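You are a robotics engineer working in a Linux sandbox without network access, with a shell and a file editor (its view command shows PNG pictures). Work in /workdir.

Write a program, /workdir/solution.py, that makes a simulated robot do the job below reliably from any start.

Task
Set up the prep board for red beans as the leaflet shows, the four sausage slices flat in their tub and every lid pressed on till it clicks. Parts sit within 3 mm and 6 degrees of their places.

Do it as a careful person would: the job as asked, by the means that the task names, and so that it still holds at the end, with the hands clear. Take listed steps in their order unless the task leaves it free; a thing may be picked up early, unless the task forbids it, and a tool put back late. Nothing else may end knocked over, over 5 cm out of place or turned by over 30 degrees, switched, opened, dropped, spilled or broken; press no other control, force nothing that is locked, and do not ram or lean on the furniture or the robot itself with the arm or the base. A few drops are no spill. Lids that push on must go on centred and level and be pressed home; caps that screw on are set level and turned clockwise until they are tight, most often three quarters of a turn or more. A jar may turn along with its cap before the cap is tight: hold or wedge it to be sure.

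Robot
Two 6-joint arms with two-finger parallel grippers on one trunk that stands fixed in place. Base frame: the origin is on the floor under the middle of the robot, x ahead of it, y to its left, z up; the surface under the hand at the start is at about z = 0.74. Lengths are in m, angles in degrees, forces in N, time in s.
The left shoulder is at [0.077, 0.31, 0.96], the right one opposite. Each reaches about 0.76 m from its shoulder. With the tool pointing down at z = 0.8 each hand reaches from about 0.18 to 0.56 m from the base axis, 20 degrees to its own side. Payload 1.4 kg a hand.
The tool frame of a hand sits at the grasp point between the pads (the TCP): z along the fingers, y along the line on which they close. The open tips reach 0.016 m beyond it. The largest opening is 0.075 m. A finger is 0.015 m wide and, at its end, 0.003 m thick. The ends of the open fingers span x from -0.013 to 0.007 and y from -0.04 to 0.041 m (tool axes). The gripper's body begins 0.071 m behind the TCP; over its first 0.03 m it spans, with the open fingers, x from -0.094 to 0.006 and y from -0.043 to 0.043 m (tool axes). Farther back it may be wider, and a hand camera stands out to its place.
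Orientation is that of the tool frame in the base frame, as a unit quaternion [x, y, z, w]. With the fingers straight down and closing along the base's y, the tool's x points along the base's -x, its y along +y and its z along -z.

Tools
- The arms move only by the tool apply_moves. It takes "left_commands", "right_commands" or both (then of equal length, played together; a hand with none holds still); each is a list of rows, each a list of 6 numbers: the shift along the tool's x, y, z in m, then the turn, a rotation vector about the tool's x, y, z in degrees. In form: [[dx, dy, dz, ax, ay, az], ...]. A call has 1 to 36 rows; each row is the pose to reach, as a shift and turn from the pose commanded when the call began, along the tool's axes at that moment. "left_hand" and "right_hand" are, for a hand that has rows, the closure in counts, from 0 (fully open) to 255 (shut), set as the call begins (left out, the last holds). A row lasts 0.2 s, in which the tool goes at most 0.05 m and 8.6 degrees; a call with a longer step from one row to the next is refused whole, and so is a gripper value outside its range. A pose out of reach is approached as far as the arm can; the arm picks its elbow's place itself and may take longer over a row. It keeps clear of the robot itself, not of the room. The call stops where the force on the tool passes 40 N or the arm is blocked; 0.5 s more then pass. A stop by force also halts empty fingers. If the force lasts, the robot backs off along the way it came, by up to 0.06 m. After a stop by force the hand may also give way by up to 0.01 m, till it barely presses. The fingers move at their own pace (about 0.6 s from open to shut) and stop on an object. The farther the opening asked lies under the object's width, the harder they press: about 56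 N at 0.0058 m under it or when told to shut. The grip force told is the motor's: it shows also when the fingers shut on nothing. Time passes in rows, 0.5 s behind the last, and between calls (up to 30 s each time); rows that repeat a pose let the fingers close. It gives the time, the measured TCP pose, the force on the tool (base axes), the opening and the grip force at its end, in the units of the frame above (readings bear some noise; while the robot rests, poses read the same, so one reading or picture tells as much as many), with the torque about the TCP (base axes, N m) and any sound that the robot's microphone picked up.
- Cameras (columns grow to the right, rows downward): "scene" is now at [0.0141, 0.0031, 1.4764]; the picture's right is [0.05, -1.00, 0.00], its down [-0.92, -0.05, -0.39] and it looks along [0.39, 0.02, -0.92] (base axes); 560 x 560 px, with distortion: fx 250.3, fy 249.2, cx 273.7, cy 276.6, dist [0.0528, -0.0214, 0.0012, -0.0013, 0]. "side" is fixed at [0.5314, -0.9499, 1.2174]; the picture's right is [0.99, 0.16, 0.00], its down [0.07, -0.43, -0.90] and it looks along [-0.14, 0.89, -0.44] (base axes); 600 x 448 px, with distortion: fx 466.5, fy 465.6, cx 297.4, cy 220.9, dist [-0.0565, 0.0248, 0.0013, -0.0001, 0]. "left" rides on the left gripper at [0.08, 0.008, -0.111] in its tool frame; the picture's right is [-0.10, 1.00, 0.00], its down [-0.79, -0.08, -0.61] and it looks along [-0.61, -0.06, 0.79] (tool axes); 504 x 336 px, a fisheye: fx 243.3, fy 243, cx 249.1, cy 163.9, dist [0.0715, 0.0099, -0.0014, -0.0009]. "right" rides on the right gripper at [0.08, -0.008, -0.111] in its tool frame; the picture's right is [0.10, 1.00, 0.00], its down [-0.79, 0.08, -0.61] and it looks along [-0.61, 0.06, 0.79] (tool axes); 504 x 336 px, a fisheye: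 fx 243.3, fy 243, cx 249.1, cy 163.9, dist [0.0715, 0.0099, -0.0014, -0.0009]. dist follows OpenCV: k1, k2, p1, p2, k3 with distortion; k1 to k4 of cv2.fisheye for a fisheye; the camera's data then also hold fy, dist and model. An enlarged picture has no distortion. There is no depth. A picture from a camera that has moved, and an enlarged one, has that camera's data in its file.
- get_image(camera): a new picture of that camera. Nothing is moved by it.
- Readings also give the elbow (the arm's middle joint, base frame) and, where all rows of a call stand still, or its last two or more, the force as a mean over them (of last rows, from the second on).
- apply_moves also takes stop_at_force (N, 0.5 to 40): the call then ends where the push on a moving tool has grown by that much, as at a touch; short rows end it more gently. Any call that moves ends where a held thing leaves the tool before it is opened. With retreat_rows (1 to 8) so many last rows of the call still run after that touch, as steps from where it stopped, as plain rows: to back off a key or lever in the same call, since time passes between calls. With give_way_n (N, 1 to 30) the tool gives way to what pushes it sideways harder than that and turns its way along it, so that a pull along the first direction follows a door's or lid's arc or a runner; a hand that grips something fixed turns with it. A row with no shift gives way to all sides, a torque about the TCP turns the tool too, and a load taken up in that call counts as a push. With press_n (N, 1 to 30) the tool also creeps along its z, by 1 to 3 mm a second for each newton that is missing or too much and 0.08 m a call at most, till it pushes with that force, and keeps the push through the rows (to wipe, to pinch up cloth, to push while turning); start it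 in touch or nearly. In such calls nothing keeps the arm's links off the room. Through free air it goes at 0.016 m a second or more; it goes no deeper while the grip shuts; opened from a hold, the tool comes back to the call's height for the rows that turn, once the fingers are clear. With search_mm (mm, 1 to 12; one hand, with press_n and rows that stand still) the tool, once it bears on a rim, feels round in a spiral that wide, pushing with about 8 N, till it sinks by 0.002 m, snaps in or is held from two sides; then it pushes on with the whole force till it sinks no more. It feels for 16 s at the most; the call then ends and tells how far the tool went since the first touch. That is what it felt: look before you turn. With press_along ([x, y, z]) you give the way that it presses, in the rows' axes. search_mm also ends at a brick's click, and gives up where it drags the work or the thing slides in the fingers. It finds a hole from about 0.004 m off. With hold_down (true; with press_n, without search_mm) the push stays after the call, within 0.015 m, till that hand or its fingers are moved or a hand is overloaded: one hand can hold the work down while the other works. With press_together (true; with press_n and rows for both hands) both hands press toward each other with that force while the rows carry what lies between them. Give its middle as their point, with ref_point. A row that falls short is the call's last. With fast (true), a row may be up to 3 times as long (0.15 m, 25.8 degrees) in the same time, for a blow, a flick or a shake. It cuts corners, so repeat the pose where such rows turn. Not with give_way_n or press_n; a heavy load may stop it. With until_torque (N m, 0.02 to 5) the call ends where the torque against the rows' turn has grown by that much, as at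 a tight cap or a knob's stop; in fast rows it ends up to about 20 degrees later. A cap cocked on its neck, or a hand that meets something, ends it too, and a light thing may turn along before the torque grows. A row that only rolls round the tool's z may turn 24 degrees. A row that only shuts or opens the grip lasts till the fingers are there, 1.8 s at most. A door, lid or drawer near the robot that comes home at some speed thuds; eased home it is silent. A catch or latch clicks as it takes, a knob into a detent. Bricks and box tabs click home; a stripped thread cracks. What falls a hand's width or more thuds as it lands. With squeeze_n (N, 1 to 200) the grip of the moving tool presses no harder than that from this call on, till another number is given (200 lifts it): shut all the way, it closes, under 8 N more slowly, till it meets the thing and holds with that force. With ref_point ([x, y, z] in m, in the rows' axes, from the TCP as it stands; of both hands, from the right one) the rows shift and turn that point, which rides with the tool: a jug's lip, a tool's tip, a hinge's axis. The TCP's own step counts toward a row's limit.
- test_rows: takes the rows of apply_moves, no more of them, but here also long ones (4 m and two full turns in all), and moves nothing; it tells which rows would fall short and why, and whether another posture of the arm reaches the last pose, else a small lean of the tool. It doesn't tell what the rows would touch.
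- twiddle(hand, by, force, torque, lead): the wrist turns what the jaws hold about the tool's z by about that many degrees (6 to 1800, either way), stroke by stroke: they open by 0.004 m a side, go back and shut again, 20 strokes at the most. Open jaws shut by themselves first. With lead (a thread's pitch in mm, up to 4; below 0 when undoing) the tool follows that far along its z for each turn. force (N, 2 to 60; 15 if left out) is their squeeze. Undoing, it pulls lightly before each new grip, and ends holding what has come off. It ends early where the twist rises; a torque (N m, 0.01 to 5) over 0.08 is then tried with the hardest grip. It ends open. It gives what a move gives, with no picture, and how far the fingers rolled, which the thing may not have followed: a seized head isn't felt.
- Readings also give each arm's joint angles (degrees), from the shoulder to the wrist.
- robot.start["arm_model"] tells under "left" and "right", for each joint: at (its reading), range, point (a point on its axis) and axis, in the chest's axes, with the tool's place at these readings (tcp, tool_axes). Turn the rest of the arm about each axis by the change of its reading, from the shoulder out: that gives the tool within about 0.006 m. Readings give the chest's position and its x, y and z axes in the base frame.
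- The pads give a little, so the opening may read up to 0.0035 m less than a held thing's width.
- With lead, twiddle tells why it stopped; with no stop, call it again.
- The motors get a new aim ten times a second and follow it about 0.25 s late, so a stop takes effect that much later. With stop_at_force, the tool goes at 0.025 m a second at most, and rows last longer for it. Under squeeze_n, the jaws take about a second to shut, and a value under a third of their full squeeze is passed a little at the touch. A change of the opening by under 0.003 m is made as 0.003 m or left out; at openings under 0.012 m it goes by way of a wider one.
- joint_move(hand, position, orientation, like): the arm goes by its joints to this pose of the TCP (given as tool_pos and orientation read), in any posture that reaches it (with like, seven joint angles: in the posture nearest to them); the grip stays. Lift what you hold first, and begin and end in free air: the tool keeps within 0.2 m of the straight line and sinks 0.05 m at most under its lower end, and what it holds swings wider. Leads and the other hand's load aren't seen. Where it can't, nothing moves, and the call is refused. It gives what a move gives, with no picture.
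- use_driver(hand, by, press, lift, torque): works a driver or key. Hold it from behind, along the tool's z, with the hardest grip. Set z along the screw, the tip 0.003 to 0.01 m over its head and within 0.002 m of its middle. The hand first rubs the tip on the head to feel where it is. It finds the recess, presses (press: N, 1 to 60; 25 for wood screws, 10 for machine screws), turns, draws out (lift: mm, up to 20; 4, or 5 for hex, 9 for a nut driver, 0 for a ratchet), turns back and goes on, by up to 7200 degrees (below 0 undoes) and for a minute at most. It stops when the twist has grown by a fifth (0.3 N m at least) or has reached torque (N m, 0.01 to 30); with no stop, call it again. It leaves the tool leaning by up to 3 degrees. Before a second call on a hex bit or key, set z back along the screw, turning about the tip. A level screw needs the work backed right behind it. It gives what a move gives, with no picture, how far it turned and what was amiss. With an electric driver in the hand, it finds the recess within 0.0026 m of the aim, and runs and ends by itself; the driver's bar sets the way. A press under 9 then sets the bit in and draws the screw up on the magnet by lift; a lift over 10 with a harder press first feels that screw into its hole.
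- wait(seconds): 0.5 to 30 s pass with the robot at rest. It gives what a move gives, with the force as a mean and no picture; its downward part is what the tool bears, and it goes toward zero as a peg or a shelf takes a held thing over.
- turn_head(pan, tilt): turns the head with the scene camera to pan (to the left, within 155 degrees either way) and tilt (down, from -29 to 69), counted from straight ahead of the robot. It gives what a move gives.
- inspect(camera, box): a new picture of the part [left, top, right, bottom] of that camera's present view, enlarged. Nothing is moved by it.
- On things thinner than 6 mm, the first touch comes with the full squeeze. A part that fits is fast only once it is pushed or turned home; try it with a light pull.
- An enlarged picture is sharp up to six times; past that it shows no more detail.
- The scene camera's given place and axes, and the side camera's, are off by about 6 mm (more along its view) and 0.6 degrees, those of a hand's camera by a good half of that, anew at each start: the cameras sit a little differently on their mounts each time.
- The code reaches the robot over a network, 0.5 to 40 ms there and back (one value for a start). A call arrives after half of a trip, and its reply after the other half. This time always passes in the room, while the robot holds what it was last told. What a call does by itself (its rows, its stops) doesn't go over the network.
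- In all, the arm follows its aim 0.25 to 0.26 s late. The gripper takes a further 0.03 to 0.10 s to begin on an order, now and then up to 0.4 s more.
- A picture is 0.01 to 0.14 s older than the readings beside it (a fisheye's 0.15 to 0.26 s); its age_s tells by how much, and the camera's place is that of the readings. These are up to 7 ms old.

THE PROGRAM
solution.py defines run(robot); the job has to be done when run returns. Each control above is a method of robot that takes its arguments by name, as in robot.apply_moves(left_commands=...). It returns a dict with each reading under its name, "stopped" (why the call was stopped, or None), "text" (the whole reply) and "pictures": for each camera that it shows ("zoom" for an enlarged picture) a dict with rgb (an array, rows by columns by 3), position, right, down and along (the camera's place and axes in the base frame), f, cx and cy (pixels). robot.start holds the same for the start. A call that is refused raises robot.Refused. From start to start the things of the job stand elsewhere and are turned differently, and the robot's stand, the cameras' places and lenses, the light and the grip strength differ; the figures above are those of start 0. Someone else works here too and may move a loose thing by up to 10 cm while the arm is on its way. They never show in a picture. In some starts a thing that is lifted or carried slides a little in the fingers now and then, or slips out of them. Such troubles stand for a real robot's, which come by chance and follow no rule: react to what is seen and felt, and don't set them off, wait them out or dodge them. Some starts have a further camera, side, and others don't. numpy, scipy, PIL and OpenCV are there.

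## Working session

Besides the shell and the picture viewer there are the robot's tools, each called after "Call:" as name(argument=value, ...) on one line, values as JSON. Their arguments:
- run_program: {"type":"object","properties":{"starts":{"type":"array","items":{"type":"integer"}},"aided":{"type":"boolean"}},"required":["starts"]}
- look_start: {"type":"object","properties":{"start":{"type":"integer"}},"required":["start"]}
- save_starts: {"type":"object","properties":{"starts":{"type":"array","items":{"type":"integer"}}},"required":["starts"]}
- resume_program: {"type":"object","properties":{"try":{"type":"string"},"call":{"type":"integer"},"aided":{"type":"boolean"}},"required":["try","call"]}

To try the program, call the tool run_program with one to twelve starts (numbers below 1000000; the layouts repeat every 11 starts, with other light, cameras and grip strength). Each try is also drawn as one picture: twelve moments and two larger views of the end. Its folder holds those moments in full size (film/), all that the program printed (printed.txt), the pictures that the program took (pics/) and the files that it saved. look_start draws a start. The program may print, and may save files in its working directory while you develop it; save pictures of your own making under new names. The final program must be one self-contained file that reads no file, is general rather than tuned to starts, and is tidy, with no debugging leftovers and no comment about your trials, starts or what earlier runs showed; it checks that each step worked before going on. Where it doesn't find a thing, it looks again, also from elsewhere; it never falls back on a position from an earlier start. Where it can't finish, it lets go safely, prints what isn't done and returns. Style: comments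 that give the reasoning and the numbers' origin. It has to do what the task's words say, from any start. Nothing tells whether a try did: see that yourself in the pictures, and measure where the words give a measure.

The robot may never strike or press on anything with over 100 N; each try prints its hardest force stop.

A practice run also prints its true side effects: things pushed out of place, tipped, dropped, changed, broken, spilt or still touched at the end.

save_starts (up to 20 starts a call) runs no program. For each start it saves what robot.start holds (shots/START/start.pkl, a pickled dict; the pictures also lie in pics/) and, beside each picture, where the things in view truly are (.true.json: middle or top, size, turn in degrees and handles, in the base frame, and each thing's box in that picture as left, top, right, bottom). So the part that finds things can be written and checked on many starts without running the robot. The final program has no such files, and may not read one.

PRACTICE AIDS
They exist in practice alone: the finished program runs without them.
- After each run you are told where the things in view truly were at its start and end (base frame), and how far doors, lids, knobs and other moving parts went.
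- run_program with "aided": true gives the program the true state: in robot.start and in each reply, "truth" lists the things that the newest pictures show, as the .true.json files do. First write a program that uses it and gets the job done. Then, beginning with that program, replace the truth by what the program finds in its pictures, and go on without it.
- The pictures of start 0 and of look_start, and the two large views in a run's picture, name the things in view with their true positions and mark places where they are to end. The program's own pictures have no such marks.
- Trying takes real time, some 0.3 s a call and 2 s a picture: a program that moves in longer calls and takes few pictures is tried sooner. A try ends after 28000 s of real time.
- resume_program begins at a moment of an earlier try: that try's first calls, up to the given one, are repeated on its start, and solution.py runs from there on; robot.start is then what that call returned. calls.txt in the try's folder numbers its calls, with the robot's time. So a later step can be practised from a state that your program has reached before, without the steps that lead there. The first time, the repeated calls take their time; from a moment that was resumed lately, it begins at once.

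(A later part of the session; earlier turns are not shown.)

```bash
cd /workdir; cat src/s7_job.py
```

```text
# ---------------------------------------------------------------------------
# The job
# ---------------------------------------------------------------------------

# Soft food dents from 7 N on; the plastic parts weigh under 1 N.
SQUEEZE = {'tub': 15, 'jar': 15, 'lid': 15, 'slice': 4}
# Push fits take up to about 25 N; the robot stops by itself at 40 N.
LID_FORCE = 32
# Enough for the fingertips to carry a part along on the table, and short of denting a slice.
DRAG_FORCE = {'lid': 5, 'slice': 3.3}
# If all goes well, a part takes up to four moves: two stopovers, placing and pressing.
MOST_MOVES, MOST_DRAGS, MOST_SETBACKS = 15, 4, 30


class Job:

    def __init__(self, robot):
        self.robot = robot
        self.scene = Scene()
        self.hands = [Hand(robot, side) for side in SIDES]
        self.out = None  # the hand that is over the table
        self.hold = None  # how it holds what it holds
        self.moves, self.drags, self.rescues, self.presses = (collections.Counter() for _ in range(4))

    # --- Getting about -----------------------------------------------------

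    def travel(self, hand, goal, opening=None):
        """Brings a hand above goal, the other one out of its way first."""
        if self.out not in (None, hand):
            self.park()
        self.out = hand
        route = plan_route(hand, goal, Room(self.scene, [hand.held]))
        if not route:
            raise Trouble(f'the {hand.side} hand has no free way to {goal.p.round(3)}')
        here = hand.pose
        if route[0].p[2] > here.p[2] + 0.002:
            # Slowly out of the narrow first, and the fingers move only once they are clear.
            hand.follow([here.shifted(UP * min(rise, route[0].p[2] - here.p[2]))
                         for rise in (0.004, 0.01, 0.02, 0.04, 1)], rest=0)
        hand.arrive(route[1:], opening)

    def park(self):
        if self.out:
            self.travel(self.out, parked(self.out.side))
            self.out = None

    # --- Looking -----------------------------------------------------------

    def head_view(self):
        """The head's whole picture, and a sharper one of the table made of three enlargements."""
        robot = self.robot
        whole = View(robot.get_image(camera='scene')['pictures']['scene'])
        pictures = []
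        for y in (0.41, 0, -0.41):
            corners = whole.project(np.array([(x, y + dy, z) for x, z in ((0.22, TABLE_Z), (0.83, 0.8))
                                              for dy in (-0.27, 0.27)]))
            box = np.r_[np.maximum(corners.min(0), 0), np.minimum(corners.max(0), whole.size)]
            pictures.append(robot.inspect(camera='scene', box=[int(v) for v in box])['pictures']['zoom'])
        return whole, stitch(pictures)

    def first_survey(self):
        scene = self.scene
        for hand in self.hands:
            hand.send(joint_sweep(hand.side, hand.reading, parked(hand.side)), FULL_OPENING)
        for pan, tilt in ((0, 58), (0, 50), (10, 62), (-10, 62)):
            self.robot.turn_head(pan=pan, tilt=tilt)
            self.robot.wait(seconds=0.5)
            whole, view = self.head_view()
            table = table_tone(view)
            scene.board, scene.leaflet = find_board(view, table), find_leaflet(view, table)
            if scene.board:
                scene.wall = find_wall(whole)
                return scene.search(view)
        raise Trouble('the prep board is not to be seen')

    def survey(self):
        self.park()
        _, view = self.head_view()
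        for part in self.scene.review(view):
            # Among the others on the board the head may miss it, so a hand looks closer.
            if part not in self.scene.placed or not self.confirm(part):
                self.scene.forget(part)
        self.scene.search(view)

    def stand_over(self, hand, azimuth, distance, z, turn, tilt):
        """Brings the hand over the table and returns the point under it. Angles count toward its own side."""
        mirror = SIDES[hand.side] * DEG
        point = arm_base(hand.side) * (1, 1, 0) + rot_z(azimuth * mirror) @ (distance, 0, z)
        self.travel(hand, Pose(point, tool_axes((azimuth + turn) * mirror, tilt * DEG)), FULL_OPENING)
        return np.r_[point[:2], TABLE_Z]

    def calibrate(self, hand):
        """Three views from unlike postures tell the joints' errors apart."""
        for posture in ((-35, 0.40, 0.93, 0, 15), (-30, 0.42, 0.90, 40, 10), (-15, 0.48, 0.90, -25, 35)):
            point = self.stand_over(hand, *posture)
            hand.see_fingers(hand.picture(hand.pose.p, 100))
            hand.place_view(hand.picture(), self.scene, point, 8)

    def seek(self, part):
        """Looks for a part with the head, then with the hands, which see behind things."""
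        self.survey()
        for hand, azimuth, tilt in itertools.product(self.hands, (-40, -15, 10), (0, 25)):
            if part.pose is not None:
                return
            point = self.stand_over(hand, azimuth, 0.42, 1.02, 0, tilt)
            view = hand.picture()
            hand.place_view(view, self.scene, point, 8)
            self.scene.search(view)

    def look(self, hand, target, point, half=140):
        """Takes a picture round a point, where the target has to be unless it is hidden, and learns from it."""
        for boldness in (5, 10, 10):
            view = hand.picture(point, half) if half else hand.picture()
            fit = hand.place_view(view, self.scene, point, boldness)
            there = target is None or fit and (fit.support[target] > 0.3 or fit.seen[target] < 0.12)
            if hand.held:
                hand.see_held(view, self.scene)
            if there and not hand.suspected:
                break
            # From a little higher there are other things in front and behind.
            hand.follow([hand.pose.shifted(UP * 0.02)], rest=5)
        hand.suspected = None
        if not there:
            raise Trouble(f'the {target} is not where it was')
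        return view

    def examine(self, part):
        """Brings an empty hand over a part that is in its place, and fits the part to its view.

        Returns the stance, with the fingertips on the part, and the share of its outline that agrees."""
        scene = self.scene
        room = Room(scene, [part, scene.host(part)] + scene.slices)
        options = by_cost(Stance(hand, Hold(part, tilt, 0.0, 0.0), part.pose.p, room, 0.0)
                          for hand in self.hands for tilt in TILTS if tilt > 0)
        if not options:
            raise Trouble(f'no hand gets at the {part}')
        stance = min(options, key=lambda option: option.cost + 0.3 * (option.hand is not self.out))
        self.travel(stance.hand, stance.tool(part.pose.p).shifted(UP * 0.035), FULL_OPENING)
        view = self.look(stance.hand, scene.board, part.top)
        poses, doubt = [part.pose], part.doubt
        if part.kind == 'lid' and part not in scene.clicked:
            # Set on over 3 mm off, a lid rides on the rim with one side, and leans 12 degrees to the other.
            poses += [part.pose.nudged(np.r_[0.004 * low + 0.002 * UP, 12 * DEG * axis]) for low, axis in zip(*ring(8))]
            doubt = spread(0.0012, (1.5 * DEG, 1.5 * DEG, 0))
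        fits = []
        for part.pose in poses:
            fits.append((Fit(view, {part: doubt}, scene.things, FIXED, 0).support[part], part.pose))
        support, part.pose = max(fits, key=lambda pair: pair[0] - 0.3 * pair[1].lean)
        return stance, support

    def confirm(self, part):
        return self.examine(part)[1] > 0.35

    # --- Handling ----------------------------------------------------------

    def take(self, stance, part):
        hand, opening, depth = stance.hand, approach_opening(part), stance.hold.depth
        self.travel(hand, stance.tool(part.pose.p), opening)
        for half in (0, 140, 140, 140):
            self.look(hand, part, part.middle, half)
            hover = stance.tool(part.pose.p).shifted(UP * (depth + 0.012))
            if half and norm(hover.p - hand.pose.p) < 0.005:
                break
            hand.settle(hover, 0.003, rest=3)
        grasp = stance.tool(part.pose.p)
        hand.settle(grasp.shifted(UP * (depth + 0.005)), 0.0018)
        if hand.settle(grasp, 0.0015, 0.005, stop_at_force=8) > 0.45 * depth:
            raise Trouble(f'the fingers did not get down round the {part}')
        hand.held, hand.in_hand, self.hold = part, hand.pose.inverse() @ part.pose, stance.hold
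        hand.grip(0, 7, squeeze_n=SQUEEZE[part.kind])
        # Closing, the fingers push it to their middle.
        hand.in_hand = hand.pose.inverse() @ part.pose
        hand.in_hand.p[1] = 0
        if abs(hand.opening - 2 * part.radius) > 0.005:
            hand.grip(opening)
            hand.held = None
            raise Trouble(f'the fingers did not close on the {part}')

    def line_up(self, stance, target, aim, height):
        """Brings the held part level to this height over aim(), which pictures of the target refine.

        Returns the tool's pose with the part at the aim."""
        hand, part = stance.hand, stance.hand.held
        axes = stance.tool(aim()).R
        self.travel(hand, hand.carrying(axes, aim()))
        self.look(hand, target, aim(), 0)
        for _ in range(3):
            hand.settle(hand.carrying(axes, aim() + UP * (height + 0.006)), 0.003, rest=3)
            self.look(hand, target, aim())
            if norm((part.pose.p - aim())[:2]) < 0.004 and part.pose.lean < 2.5 * DEG:
                break
        hand.settle(hand.carrying(axes, aim() + UP * height), 0.0009, CREEP)
        return hand.carrying(axes, aim())

    def let_go(self, hand, opening):
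        part = hand.held
        if hand.has_lost_hold():
            raise Trouble(f'the {part} has left the fingers')
        hand.grip(opening)
        part.pose = Pose((hand.pose @ hand.in_hand).p)
        hand.held = None

    def set_down(self, stance):
        hand, part = stance.hand, stance.hand.held
        axes = stance.tool(stance.foot).R
        self.travel(hand, hand.carrying(axes, stance.foot))
        self.look(hand, None, stance.foot, 0)
        down = hand.carrying(axes, stance.foot)
        hand.settle(down.shifted(UP * 0.012), 0.002)
        hand.lower(down, 5)
        self.let_go(hand, approach_opening(part))
        part.pose.p[2], part.doubt = TABLE_Z, on_table(0.003)

    def seat(self, stance):
        hand, part, board = stance.hand, stance.hand.held, self.scene.board
        for _ in range(3):
            down = self.line_up(stance, board, lambda: board.seat(part), Board.DEPTH + 0.004)
            if hand.lower(down, 8) < Board.DEPTH / 2:
                return self.let_go(hand, release_opening(part))
        raise Trouble(f'the {part} does not go into its recess')

    def fill_in(self, stance):
        hand, part = stance.hand, stance.hand.held
        tub = self.scene.host(part)
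        down = self.line_up(stance, tub, lambda: tub.top, 0.005)
        # Opened inside the tub's mouth, the fingertips would take hold of it.
        tips = down.world([(x, y, TIP) for x in (-0.0045, 0.007) for y in (-0.02, 0.02)])[:, 2].min()
        hand.settle(down.shifted(UP * (tub.top[2] + 0.0045 - tips)), 0.0009, CREEP)
        self.let_go(hand, release_opening(part))
        if hand.opening < release_opening(part) - 0.002:
            hand.grip(hand.opening - 0.006)

    def put_on(self, stance):
        hand, lid, scene = stance.hand, stance.hand.held, self.scene
        clicks = hand.clicks
        down = self.line_up(stance, scene.host(lid), lambda: scene.goal(lid), LID_RESTING + 0.003)
        hand.lower(down, 6)
        self.let_go(hand, release_opening(lid))
        self.presses[lid] = 0
        if hand.clicks > clicks:
            scene.clicked.append(lid)

    def press_home(self, lid):
        """Presses on the lid's middle with the shut fingertips; held by its rim, it would slip first."""
        scene = self.scene
        self.presses[lid] += 1
        stance, support = self.examine(lid)
        if support < 0.35 and self.presses[lid] == 1:
            raise Trouble(f'the {lid} is not to be seen on its tub')
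        if self.presses[lid] > 4:
            # It is taken off and put on anew.
            scene.placed.remove(lid)
            lid.doubt = spread(0.002, (2 * DEG, 2 * DEG, 0))
            return
        hand, clicks = stance.hand, stance.hand.clicks
        touch = stance.tool(scene.goal(lid))
        hand.grip(0, squeeze_n=40)
        hand.settle(touch.shifted(UP * 0.009), 0.0015)
        try:
            if lid.pose.lean > 5 * DEG or self.presses[lid] > 1:
                # Rubbed round in a circle, a lid that rides on the rim drops over it.
                round_trip = [touch.shifted(0.012 * radial) for radial in np.roll(ring(8)[0], 3 * self.presses[lid], 0)]
                hand.stroke([touch] + round_trip + [round_trip[0], touch], 2.5)
            if lid.pose.lean > 5 * DEG and self.presses[lid] < 3:
                return  # It is looked at again before it is pressed.
            hand.press(touch, LID_FORCE)
        finally:
            if hand.clicks > clicks:
                scene.clicked.append(lid)
            scene.anchor()
        if lid not in scene.clicked:
            raise Trouble(f'the {lid} has not clicked')

    def draw_in(self, drag, part):
        hand = drag.hand
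        self.drags[part] += 1
        self.travel(hand, drag.tool(part.pose.p, part.height), FULL_OPENING)
        self.look(hand, part, part.middle)
        hand.grip(0, squeeze_n=40)
        on = drag.tool(part.pose.p, part.height)
        hand.settle(on.shifted(UP * 0.012), 0.002)
        hand.stroke([on.shifted(drag.pull * share) for share in np.linspace(0, 1, 6)],
                    DRAG_FORCE[part.kind] + 0.4 * self.drags[part])
        part.pose = None
        self.survey()

    # --- The order of things -----------------------------------------------

    def carry(self, part, pick, put):
        scene = self.scene
        self.take(pick, part)
        if not put.for_good:
            return self.set_down(put)
        {'tub': self.seat, 'jar': self.seat, 'slice': self.fill_in, 'lid': self.put_on}[part.kind](put)
        scene.placed.append(part)
        scene.anchor()
        # Only four slices that all lie flat bring the last one to just under the tub's rim.
        if part.kind == 'slice' and all(map(scene.is_done, scene.slices)) and not self.confirm(part):
            scene.forget(part)
            raise Trouble('the last slice does not lie flat on the other three')

    def advance(self, todo):
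        """Makes one move that brings one of these parts on."""
        scene, hands = self.scene, self.hands
        for part in todo:
            if part in scene.placed:
                self.moves[part] += 1
                return self.press_home(part)
        for part in scene.loose:
            # From 0.68 m on, a grasp needs a straight elbow, or the camera nearly on the
            # table. Such parts are drawn in first, while little stands in the arm's way.
            drag = self.drags[part] < MOST_DRAGS and plan_drag(hands, scene, part, 0.68)
            if drag:
                return self.draw_in(drag, part)
        for part in (part for part in todo if part.pose is not None):
            move = plan_move(hands, scene, part)
            rescue = move and move[1].for_good and self.rescues[part] < 3 and plan_rescue(hands, scene, part)
            if rescue:
                self.rescues[part] += 1
                return self.carry(rescue[0], *rescue[1])
            drag = not move and self.drags[part] < MOST_DRAGS and plan_drag(hands, scene, part, 0.6)
            if move or drag:
                self.moves[part] += 1
                return self.draw_in(drag, part) if drag else self.carry(part, *move)
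        part = todo[0]
        self.moves[part] += 3
        if part.pose is None:
            return self.seek(part)
        clearing = plan_clearing(hands, scene, part)
        if not clearing:
            raise Trouble(f'there is no way to bring the {part} to its place')
        self.carry(clearing[0], *clearing[1])

    def pending(self):
        """What is left to do of the first unfinished step of the leaflet."""
        scene = self.scene
        for parts in (scene.tubs, scene.slices, scene.lids, scene.jars):
            todo = [part for part in parts if not scene.is_done(part) and self.moves[part] < MOST_MOVES
                    and scene.host(part) in scene.placed + [None]]
            if todo:
                # The hand reaches over the nearer places, so the farthest is filled first.
                return sorted(todo, key=lambda part: -min(bearing(side, scene.goal(part))[1] for side in SIDES))
        return []

    def free_hand(self):
        """Sets down on a free place whatever the hand still holds."""
        hand = self.out
        if not hand or not hand.held:
            return
        part = hand.held
        hand.send([])
        if hand.has_lost_hold():
            hand.held, part.pose = None, None
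            return
        room = Room(self.scene, [part])
        spots = free_spots(room, part)
        for spot in spots[np.argsort(norm(spots - hand.pose.p))]:
            stance = Stance(hand, self.hold, spot, room, approach_opening(part))
            if stance.cost < self.hold.cost + 1:
                return self.set_down(stance)
        raise Trouble(f'there is no place to set the {part} down')

    def work(self):
        """Does the job, as far as it can be done."""
        self.first_survey()
        # The head checks on everything after each step of the leaflet, and after any trouble.
        step, setbacks, fresh = 'tub', 0, list(self.hands)
        while setbacks < MOST_SETBACKS:
            try:
                if fresh:
                    self.calibrate(fresh.pop())
                    continue
                self.free_hand()
                todo = self.pending()
                if not todo or todo[0].kind != step:
                    self.survey()
                    todo = self.pending()
                    if not todo:
                        return
                    step = todo[0].kind
                self.advance(todo)
            except (Trouble, self.robot.Refused) as trouble:
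                print(f'Trouble: {trouble}.')
                step, setbacks = None, setbacks + 1

    def withdraw(self):
        """Leaves the hands empty and clear of everything."""
        for _ in range(3):
            try:
                self.free_hand()
                return self.park()
            except (Trouble, self.robot.Refused) as trouble:
                print(f'Trouble: {trouble}.')

    def report(self):
        scene = self.scene
        for part in scene.tubs + scene.slices + scene.lids + scene.jars:
            if not scene.is_done(part):
                lack = 'has not clicked' if part in scene.placed else 'is not in its place'
                print(f'Not done: the {part} {lack}.')


def run(robot):
    job = Job(robot)
    try:
        job.work()
    except (Trouble, robot.Refused, np.linalg.LinAlgError) as trouble:
        print(f'Giving up: {trouble}.')
    job.withdraw()
    job.report()
```

```bash
cd /workdir; cat src/s4_find.py; cat dev/hooks.py
```

```text
# ---------------------------------------------------------------------------
# Finding things from the head
# ---------------------------------------------------------------------------

# What is searched: all of the table that the arms could reach.
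SEARCH_X, SEARCH_Y = (0.19, 0.88), (-0.80, 0.78)


def stitch(pictures):
    """One view from several enlargements of the same picture, which differ only in scale and shift."""
    focal = max(p['f'] for p in pictures)
    spans = [(np.array([[0, 0], p['rgb'].shape[1::-1]]) - (p['cx'], p['cy'])) * focal / p['f']
             for p in pictures]
    low, high = np.floor(np.min(spans, (0, 1))), np.ceil(np.max(spans, (0, 1)))
    size = tuple((high - low).astype(int))
    rgb, filled = np.zeros((size[1], size[0], 3), np.uint8), np.zeros(size[::-1], np.uint8)
    for p in pictures:
        k = focal / p['f']
        warp = np.array([[k, 0, -low[0] - k * p['cx']], [0, k, -low[1] - k * p['cy']]])
        inside = cv2.warpAffine(np.ones(p['rgb'].shape[:2], np.float32), warp, size) > 0.99
        rgb[inside] = cv2.warpAffine(p['rgb'], warp, size, flags=cv2.INTER_CUBIC,
                                     borderMode=cv2.BORDER_REPLICATE)[inside]
        filled[inside] = 1
    view = View(dict(pictures[0], rgb=rgb, f=focal, cx=-low[0], cy=-low[1]))
    view.usable = cv2.erode(filled, np.ones((5, 5))).astype(np.float32)
    return view


def table_grid(step, z, xs=SEARCH_X, ys=SEARCH_Y):
    x, y = np.meshgrid(np.arange(*xs, step), np.arange(*ys, step), indexing='ij')
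    return np.stack([x, y, np.full_like(x, z)], -1)


def table_tone(view):
    """Most of the space before the robot is bare table."""
    pixels = view.project(table_grid(0.015, TABLE_Z, (0.25, 0.7), (-0.4, 0.4))).reshape(-1, 2)
    return np.median(view.sample(view.tones, pixels[view.sample(view.usable, pixels) > 0.99]), 0)


def likeness(tones, model):
    """How well tones (less the table's) pass for the model's, from 0 to 1."""
    difference = tones - model
    hue_slack = 0.07 + 0.2 * norm(np.asarray(model)[..., 1:])
    return np.exp(-0.5 * ((difference[..., 0] / 0.3) ** 2 + (norm(difference[..., 1:]) / hue_slack) ** 2))


def match_patch(view, z, weight, patch, headings):
    """The pose at the height z where a patch best covers the pixels that weight marks.

    patch(x, y) tells where it wants them (1) and where not (-1)."""
    step = 0.004
    grid = table_grid(step, z)
    image = view.sample(weight.astype(np.float32), view.project(grid))
    x, y = np.meshgrid(*[np.arange(-62, 63) * step] * 2, indexing='ij')
    best, pose = -np.inf, None
    for heading in headings:
        c, s = math.cos(heading), math.sin(heading)
        wanted = patch(c * x + s * y, c * y - s * x)
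        kernel = (wanted > 0) / (wanted > 0).sum() - (wanted < 0) / (wanted < 0).sum()
        score = cv2.filter2D(image, -1, kernel, borderType=cv2.BORDER_CONSTANT)
        if score.max() > best:
            best = score.max()
            pose = Pose(grid[np.unravel_index(score.argmax(), score.shape)], rot_z(heading))
    return pose, best


def find_board(view, table, others=()):
    """The wooden rectangle of the board's size; its recesses tell which way round it lies."""
    def patch(x, y):
        beyond = np.maximum(np.abs(x) - Board.HALF[0], np.abs(y) - Board.HALF[1])
        return np.where(beyond < 0, 1, np.where(beyond < 0.025, -1, 0))

    wood = likeness(view.tones - table, TONES['wood'][0])
    pose, score = match_patch(view, TABLE_Z + Board.THICKNESS, wood, patch, np.arange(0, 180, 2) * DEG)
    found = []
    for turn in (0, math.pi):
        board = Board(pose @ Pose(R=rot_z(turn)))
        Fit(view, {board: on_table(0.01, 3 * DEG)}, others, reach=1 * DEG)
        found.append((Fit(view, {board: on_table(0.003, DEG)}, others, reach=0).support[board], board))
    support, board = max(found, key=lambda pair: pair[0])
    return board if score > 0.2 and support > 0.45 else None


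class Leaflet:
    """The standing leaflet. Its pose is that of the middle of its lower edge, x pointing behind it."""

    kind = 'leaflet'
    HALF_WIDTH, LENGTH, LEAN = 0.213, 0.30, 30 * DEG
    top_tone = TONES['white'][0]

    def __init__(self, pose):
        self.pose = pose
        self.sheet = pose @ Pose(R=rot_y(self.LEAN))

    def crossing(self, starts, directions, grow=0.0):
        low, high = slab(self.sheet.local(starts), directions @ self.sheet.R,
                         np.array([0.01, -self.HALF_WIDTH, 0]), np.array([0.012, self.HALF_WIDTH, self.LENGTH]))
        return low.max(1), high.min(1)

    def hide_in(self, view):
        view.hide(self.sheet.world([(0.003, y, z) for y in (-self.HALF_WIDTH, self.HALF_WIDTH)
                                    for z in (0, self.LENGTH)]), 0)


def find_leaflet(view, table):
    """A white band of the leaflet's width with bare table before and beside it."""
    def patch(x, y):
        beyond = np.maximum(-x, np.abs(y) - Leaflet.HALF_WIDTH)
        return np.where(x > 0.03, 0, np.where(beyond < 0, 1, np.where(beyond < 0.02, -1, 0)))

    tones = view.tones - table
    white = np.clip(tones[..., 0] / 0.2, 0, 1) * (norm(tones[..., 1:]) < 0.22)
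    pose, score = match_patch(view, TABLE_Z, white, patch, np.arange(-16, 17, 1) * DEG)
    return Leaflet(pose) if score > 0.35 else None


def find_wall(view):
    """The y of the wall on the left: the nearest long straight edge on that side of the table."""
    ys = np.arange(0.40, 0.90, 0.003)
    xs = np.linspace(0.25, 0.85, 60)
    strength = np.zeros(len(ys))
    for slope in np.arange(-0.06, 0.061, 0.015):
        y = ys[:, None] + slope * (xs - 0.5)
        points = np.stack([np.broadcast_to(xs, y.shape), y, np.full_like(y, TABLE_Z)], -1)
        inner, outer = (view.sample(view.tones, view.project(points + (0, dy, 0))) for dy in (-0.008, 0.008))
        strength = np.maximum(strength, norm(np.median(outer - inner, 1)))
    strong = strength > max(0.06, 0.6 * strength.max())
    return ys[np.argmax(strong)] if strong.any() else ys[-1]


def colour_match(view, table, part, others):
    """How well the part's faces in the picture have its colours."""
    edges = visible_edges(part, others, view.pose.p)
    pixels = view.project(edges.points - 0.003 * edges.normals)
    if not len(pixels):
        return 0.0
    tones = view.sample(view.tones, pixels) - table
    models = (part.top_tone, part.side_tone, part.side_tone + DARKER)[:3 if part.kind == 'tub' else 2]
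    return np.mean(np.max([likeness(tones, m) for m in models], 0))


def find_parts(view, table, kind, colour, spots, others, count=1):
    """Up to count upright parts of a kind, the clearest first, each with a score from 0 to 1.

    Its outline is tried at all spots (places of its underside) and fitted at the best."""
    model = Part(kind, colour, Pose())
    # Its colour has to show on its top, or on the near side of an open tub.
    toward = unit((view.pose.p - spots) * (1, 1, 0))
    probe = spots + UP * model.height + (toward * model.radius - 0.01 * UP) * (kind == 'tub')
    pixels = view.project(probe)
    tones = view.sample(view.tones, pixels) - table
    keep = np.maximum(likeness(tones, model.top_tone), likeness(tones, model.side_tone)) > 0.2
    keep &= view.sample(view.usable, pixels) > 0.5
    spots, toward = spots[keep], toward[keep]
    if not len(spots):
        return []
    edges = model.edges(np.array([0.55, 0, 0.7]))[::3]
    sides = []
    for offset in (-0.002, 0.002):
        local = edges.points + offset * edges.normals
        points = (spots[:, None] + toward[:, None] * local[:, :1]
                  + np.cross(UP, toward)[:, None] * local[:, 1:2] + UP * local[:, 2:])
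        sides.append(view.sample(view.tones, view.project(points)) - table)
    inner = np.maximum(likeness(sides[0], edges.inner), likeness(sides[0], model.side_tone))
    score = (np.clip(norm(sides[0] - sides[1]) / 0.25, 0, 1) * inner).mean(1)
    found = []
    for _ in range(2 * count + 3):
        best = np.argmax(score)
        if score[best] < 0.15:
            break
        score[norm(spots - spots[best]) < 0.015] = 0
        part = Part(kind, colour, Pose(spots[best]))
        fit = Fit(view, {part: on_table(0.005)}, others, reach=0)
        if fit.seen[part] > 0.35:
            match = min(1.0, colour_match(view, table, part, others) / 0.55)
            found.append((fit.support[part] * match, part))
    chosen = []
    for quality, part in sorted(found, key=lambda pair: -pair[0]):
        if all(norm(part.pose.p - other.pose.p) > 1.7 * part.radius for _, other in chosen):
            chosen.append((quality, part))
    return chosen[:count]


def clash(a, b, eye):
    """Whether two candidates can't both be there: they overlap, or one would hide the other."""
    if {a.kind, b.kind} == {'plate', 'slice'}:
        return False
    if norm((a.pose.p - b.pose.p)[:2]) < a.radius + b.radius - 0.008:
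        return True
    for front, back in ((a, b), (b, a)):
        enter, leave = front.crossing(back.top[None], unit(eye - back.top)[None], -0.008 * (front.kind == 'slice'))
        if leave[0] > max(enter[0], 0):
            return True
    return False


class Scene:
    """What is known of the table: the things, each with its pose and the covariance of that."""

    def __init__(self):
        tubs, jars = Board.ROWS['tub'][3], Board.ROWS['jar'][3]
        self.tubs = [Part('tub', colour, None) for colour in tubs]
        self.lids = [Part('lid', colour, None) for colour in tubs]
        self.jars = [Part('jar', colour, None) for colour in jars]
        self.slices = [Part('slice', 'meat', None) for _ in range(4)]
        self.plate = Part('plate', 'white', None)
        self.board, self.leaflet, self.wall = None, None, 0.45
        self.placed, self.clicked = [], []

    @property
    def all_parts(self):
        return [self.plate] + self.tubs + self.jars + self.lids + self.slices

    @property
    def parts(self):
        return [part for part in self.all_parts if part.pose is not None]

    @property
    def loose(self):
        """The job's parts that still lie about."""
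        return [part for part in self.parts if part not in self.placed and part is not self.plate]

    @property
    def things(self):
        return [thing for thing in (self.board, self.leaflet) if thing] + self.parts

    def host(self, part):
        """The tub that a part belongs in or on, if any."""
        if part.kind == 'lid':
            return self.tubs[self.lids.index(part)]
        return self.tubs[-1] if part.kind == 'slice' else None

    def goal(self, part):
        """Where the part's foot is when the fingers let go of it for good."""
        host = self.host(part)
        if not host:
            return self.board.seat(part)
        mouth = host.top if host in self.placed else self.board.seat(host) + UP * host.height
        return mouth - LID_RESTING * UP * (part.kind == 'lid')

    def is_done(self, part):
        return part in (self.clicked if part.kind == 'lid' else self.placed)

    def anchor(self):
        """Whatever is in its place rides with the board, within the play that it has there."""
        stack = TUB_FLOOR
        for part in self.placed:
            host = self.host(part)
            foot, play = self.board.seat(host or part), 0.0005
            if part.kind == 'lid':
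                foot[2] += host.height - (LID_HOME if part in self.clicked else LID_RESTING)
            elif part.kind == 'slice':
                foot[2] += stack
                stack, play = stack + part.height, 0.003
            part.pose, part.doubt = Pose(foot), on_table(play)

    def forget(self, part):
        """The part's place is no longer known."""
        part.pose = None
        for record in (self.placed, self.clicked):
            if part in record:
                record.remove(part)

    def review(self, view):
        """The parts that a view from the head doesn't show where they were."""
        def shift_of(thing, doubt):
            before = thing.pose
            fit = Fit(view, {thing: doubt}, self.things, reach=0.8 * DEG)
            shift, thing.pose = norm(thing.pose.p - before.p), before
            return 0.0 if fit.seen[thing] < 0.25 else shift if fit.support[thing] > 0.35 else math.inf

        if self.leaflet:
            self.leaflet.hide_in(view)
        if shift_of(self.board, on_table(0.006, DEG)) > 0.008:
            self.board = find_board(view, table_tone(view)) or self.board
        self.anchor()
        # Of a closed tub only its lid shows well, and of what it holds too little.
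        covered = [part if part.kind == 'slice' else self.host(part) for part in self.placed]
        return [part for part in self.parts if part not in covered and shift_of(part, on_table(0.006)) > 0.01]

    def bare_table(self, points, margin=0.0):
        """Which points are clear of the board, the leaflet and the wall."""
        free = (np.abs(self.board.pose.local(points)[..., :2]) > Board.HALF + margin).any(-1)
        if self.leaflet:
            local = self.leaflet.pose.local(points)
            free &= (local[..., 0] < -margin) | (np.abs(local[..., 1]) > Leaflet.HALF_WIDTH + margin)
        return free & (points[..., 1] < self.wall - margin)

    def search(self, view):
        """Looks for the parts whose place isn't known."""
        table = table_tone(view)
        if self.leaflet:
            self.leaflet.hide_in(view)
        spots = table_grid(0.003, TABLE_Z).reshape(-1, 3)
        spots = spots[self.bare_table(spots)]
        missing = [part for part in self.all_parts if part.pose is None]
        for colour in dict.fromkeys(part.colour for part in missing):
            wanted = [part for part in missing if part.colour == colour]
            if colour == 'meat' and self.plate.pose is not None:
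                on_plate = norm((spots - self.plate.pose.p)[:, :2]) < self.plate.radius - 0.01
                places = spots + PLATE_FLOOR * UP * on_plate[:, None]
            else:
                places = spots
            options = {}
            for kind in {part.kind for part in wanted}:
                found = find_parts(view, table, kind, colour, places, self.things, 6 if kind == 'slice' else 3)
                options[kind] = [(quality, part) for quality, part in found if quality > 0.35
                                 and not any(clash(part, other, view.pose.p) for other in self.parts)]
            # Things of one colour pass for each other, so they are chosen together.
            best, chosen = 0.0, ()
            for choice in itertools.product(*(options[part.kind] + [(0.0, None)] for part in wanted)):
                total = sum(quality for quality, _ in choice)
                there = [part for _, part in choice if part]
                if total > best and not any(clash(a, b, view.pose.p) for a, b in itertools.combinations(there, 2)):
                    best, chosen = total, choice
            for part, (_, found) in zip(wanted, chosen):
                if found:
                    # The head camera's errors bend the map, the more the farther from the board.
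                    part.pose = found.pose
                    part.doubt = on_table(0.002 + 0.008 * norm(found.pose.p - self.board.pose.p))


import pickle,time as _time
np.set_printoptions(precision=4,suppress=True,linewidth=200)
MM=np.array([1e3,1e3,1e3,1/DEG,1/DEG,1/DEG])
LOG=open('log.txt','w'); REC=[]; N=[0]; VIEWS=[]
_print=print
def log(*a): _print(f'[{N[0]}]',*a,file=LOG,flush=True)
def r1(v,k=1): return np.round(np.asarray(v,float),k).tolist()
class Spy:
    def __init__(s,robot): s._r=robot; s.start=robot.start; s.Refused=robot.Refused
    def __getattr__(s,n):
        f=getattr(s._r,n)
        def g(**k):
            r=f(**k); N[0]+=1
            if 'truth' in r and r['truth']: TRUTH[:]=r['truth']; track(r['truth'])
            if r.get('heard') and n!='apply_moves': log('HEARD',n,r['heard'])
            return r
        return g
TRUTH=[]; KNOWN=[]; JOB=[None]
def track(T):
    # logs true moves of things that no hand holds
    for t in T:
        c=np.array(t['centre']); same=[k for k in KNOWN if k['name']==t['name']]
        k=min(same,key=lambda k:norm(np.array(k['centre'])-c)) if same else None
        if k is None or norm(np.array(k['centre'])-c)>.003 or abs((k.get('tilt') or 0)-(t.get('tilt') or 0))>8:
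            j=JOB[0]; held=j and j.out and j.out.held
            if held and norm(j.out.pose.p-c)<.05:
                continue
            if N[0]>12: log('   TRUE new place',t['name'],t['centre'],'tilt',t.get('tilt'),'nearest old',k and k['centre'])
            if k is not None and t['name'] not in('tub lid','thick sausage slice'): KNOWN.remove(k)
            KNOWN.append(t)
def save(view,things,others,name,scale=1.5):
    im=cv2.resize(view.rgb,None,fx=scale,fy=scale,interpolation=cv2.INTER_CUBIC)[...,::-1].copy()
    tr=Trace(view,things,others); f,c,v=tr.measure(2.0)
    for u,ff,cc,vv in zip(tr.pixels,f,c,v):
        if vv: cv2.circle(im,tuple((((u+.5)*scale-.5)*8).astype(int)),8,(255,255,0) if cc>.2 and abs(ff)<1.2 else (255,0,255),-1,shift=3)
    cv2.putText(im,name,(5,20),0,.7,(0,0,255),2); cv2.imwrite(name+'.jpg',im)
def wrapm(cls,name,after=None,before=None):
    f=getattr(cls,name)
    def g(self,*a,**k):
        if before: before(self,*a,**k)
        r=f(self,*a,**k)
        if after: after(self,r,*a,**k)
        return r
    setattr(cls,name,g)
def _send(h,r,commands,opening=None,*a,**k):
    rp=h.reply; extra=[l for l in rp['text'].split('\n') if l.split(':')[0].strip() not in rp and 'truth' not in l[:12] and not l.startswith(('head','stopped'))]
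    log(f"  {h.side[0]} send n={len(commands)} t={rp['time']} {k or ''} op={opening} z={h.pose.p[2]:.4f} err={r1((commands[-1] if commands else h.command).step_to(h.reading)*MM)} F={r1(h.force)} w={h.opening} g={rp[h.side+'_grip_force']}",'TOUCH' if r else '',*[e[:200] for e in extra],*[f'{k}={rp[k]}' for k in rp if 'sound' in k or 'heard' in k])
    if commands: REC.append((N[0],h.side,commands[-1].p,commands[-1].R,h.reading.p,h.reading.R,h.force,rp[h.side+'_ft_torque'],rp[h.side+'_joint angles'],r))
wrapm(Hand,'send',_send)
def _pv(h,f,view,scene,point,bold):
    log('  view',None if f is None else (round(float(f.overall),2),f.points_on_edge),'corr',r1(h.calibration.expected.step_to(view.pose)*MM),'' if f is None else {str(t):round(float(f.support[t]),2) for t in f.things if f.seen[t]>.4 and (f.support[t]<.5 or norm(t.pose.p-point)<.045)})
    for t in scene.parts:
        if t is not h.held and norm(t.middle-point)<.02: log('   target',t,true_err(t,scene))
    if not h.held: save(view,[t for t in scene.things if t.kind!='leaflet'],scene.things,f'v{N[0]:04d}')
wrapm(Hand,'place_view',_pv)
def _sh0(h,view,scene): h._ih=h.in_hand
def _sh(h,r,view,scene):
    log('  held',h.held,round(float(r),2),'SUSPECT '+str(r1(h._ih.step_to(h.suspected)*MM)) if h.suspected else '','change',r1(h._ih.step_to(h.in_hand)*MM),'lean',round(h.held.pose.lean/DEG,1),'foot',h.held.pose.p,true_err(h.held,scene))
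    save(view,[t for t in scene.things if t.kind!='leaflet'],scene.things,f'v{N[0]:04d}')
wrapm(Hand,'see_held',_sh,_sh0)
wrapm(Hand,'see_fingers',lambda h,r,v:log('  fingers',r,r1(camera_mount(h.side).step_to(h.mount)*MM)))
def desc(st): return f"{st.hand.side} tilt {round(st.hold.tilt/DEG)} bite {st.hold.bite*1e3:.0f} rel {round(wrap(st.heading-bearing(st.hand.side,st.foot)[0])/DEG)} at {st.foot} r={bearing(st.hand.side,st.foot)[1]:.3f} cost {st.cost:.1f}"
for _n in ('take','set_down','seat','fill_in','put_on','press_home'):
    if hasattr(Job,_n): wrapm(Job,_n,None,lambda j,st,*a,_n=_n,**k:log(_n.upper(),*a,desc(st) if isinstance(st,Stance) else st))
wrapm(Job,'draw_in',None,lambda j,d,p:log('DRAW_IN',p,p.pose.p,d.hand.side,d.pull))
wrapm(Job,'examine',lambda j,r,p:log('  examined',p,desc(r[0]),'support',round(float(r[1]),2),'lean',round(p.pose.lean/DEG),true_err(p,j.scene)))
wrapm(Hand,'stroke',None,lambda h,p,f:log('  STROKE',f))
wrapm(Job,'seek',None,lambda j,p:log('SEEK',p))
wrapm(Hand,'lower',lambda h,r,*a:log('  lower',h.held,'left',r1(r*1e3)))
wrapm(Scene,'forget',None,lambda sc,p:log('FORGET',p,p.pose.p,p in sc.placed))
def _rv(sc,view):
    pickle.dump(dict(n=N[0],png=cv2.imencode('.png',view.rgb)[1],usable=cv2.imencode('.png',view.usable.astype(np.uint8))[1],focal=view.focal,centre=view.centre,pose=(view.pose.p,view.pose.R),parts=[None if p.pose is None else (p.pose.p,p.pose.R,p.doubt) for p in sc.all_parts],placed=[sc.all_parts.index(p) for p in sc.placed],board=(sc.board.pose.p,sc.board.pose.R,sc.board.doubt),leaflet=sc.leaflet and (sc.leaflet.pose.p,sc.leaflet.pose.R),wall=sc.wall,truth=list(KNOWN)),open(f'head{N[0]:04d}.pkl','wb'))
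wrapm(Scene,'review',lambda sc,r,v:r and log('  REVIEW doubts',[str(p) for p in r]),_rv)
def print(*a): log('PRINT',*a)
for _n in ('survey','first_survey'):
    wrapm(Job,_n,lambda j,r,*a,_n=_n,**k:log(_n.upper(),len(j.scene.parts),'missing',[str(p) for p in j.scene.all_parts if p.pose is None]))
def dump(j):
    pickle.dump(REC,open('rec.pkl','wb'))

NAMES={('tub','yellow'):'celery tub',('tub','green'):'pepper tub',('tub','white'):'onion tub',('tub','red'):'sausage tub',('jar','orange'):'cajun seasoning jar',('jar','black'):'black pepper jar',('jar','yellow'):'bouillon jar',('jar','brown'):'thyme jar',('slice','meat'):'thick sausage slice'}
TB=[None]
def true_of(part,scene):
    b=[t for t in TRUTH if t['name']=='prep board']
    if b: TB[0]=Pose(np.array(b[0]['centre'])+[0,0,.011],rot_z(b[0]['yaw']*DEG))
    if TB[0] is None: return None
    M=scene.board.pose@TB[0].inverse()
    c=[(M.world(t['centre']),t) for t in TRUTH if t['name']==NAMES.get((part.kind,part.colour),'tub lid' if part.kind=='lid' else '')]
    return min(c,key=lambda a:norm(a[0]-part.middle)) if c else None
def true_err(part,scene):
    c=true_of(part,scene)
    return '' if c is None else f"| est-true {r1((part.middle-c[0])*1e3)} tilt {c[1].get('tilt')}"
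def _keep(h,view,scene,point,bold):
    st=dict(n=N[0],png=cv2.imencode('.png',view.rgb)[1],lens={k:getattr(view,k) for k in('focal','centre','model','dist')},side=h.side,point=point,reading=(h.reading.p,h.reading.R),mount=(h.mount.p,h.mount.R),mount_doubt=h.mount_doubt,opening=h.opening,
      cal=(h.calibration.state.copy(),h.calibration.doubt.copy(),h.calibration.last_view.p,h.calibration.last_view.R),held=scene.all_parts.index(h.held) if h.held else None,in_hand=(h.in_hand.p,h.in_hand.R) if h.held else None,
      parts=[None if p.pose is None else (p.pose.p,p.pose.R,p.doubt) for p in scene.all_parts],board=(scene.board.pose.p,scene.board.pose.R,scene.board.doubt),leaflet=scene.leaflet and (scene.leaflet.pose.p,scene.leaflet.pose.R),wall=scene.wall,truth=list(TRUTH))
    with open('views.pkl','ab') as f: pickle.dump(st,f)
wrapm(Hand,'place_view',None,_keep)

def run(robot):
    j=JOB[0]=Job(Spy(robot))
    try: j.work(); j.withdraw(); j.report()
    except Exception as e:
        import traceback; log(traceback.format_exc()); _print('CRASH',repr(e)[:200])
    finally:
        dump(j); log('END',[str(p) for p in j.scene.all_parts[1:] if not j.scene.is_done(p)])
```

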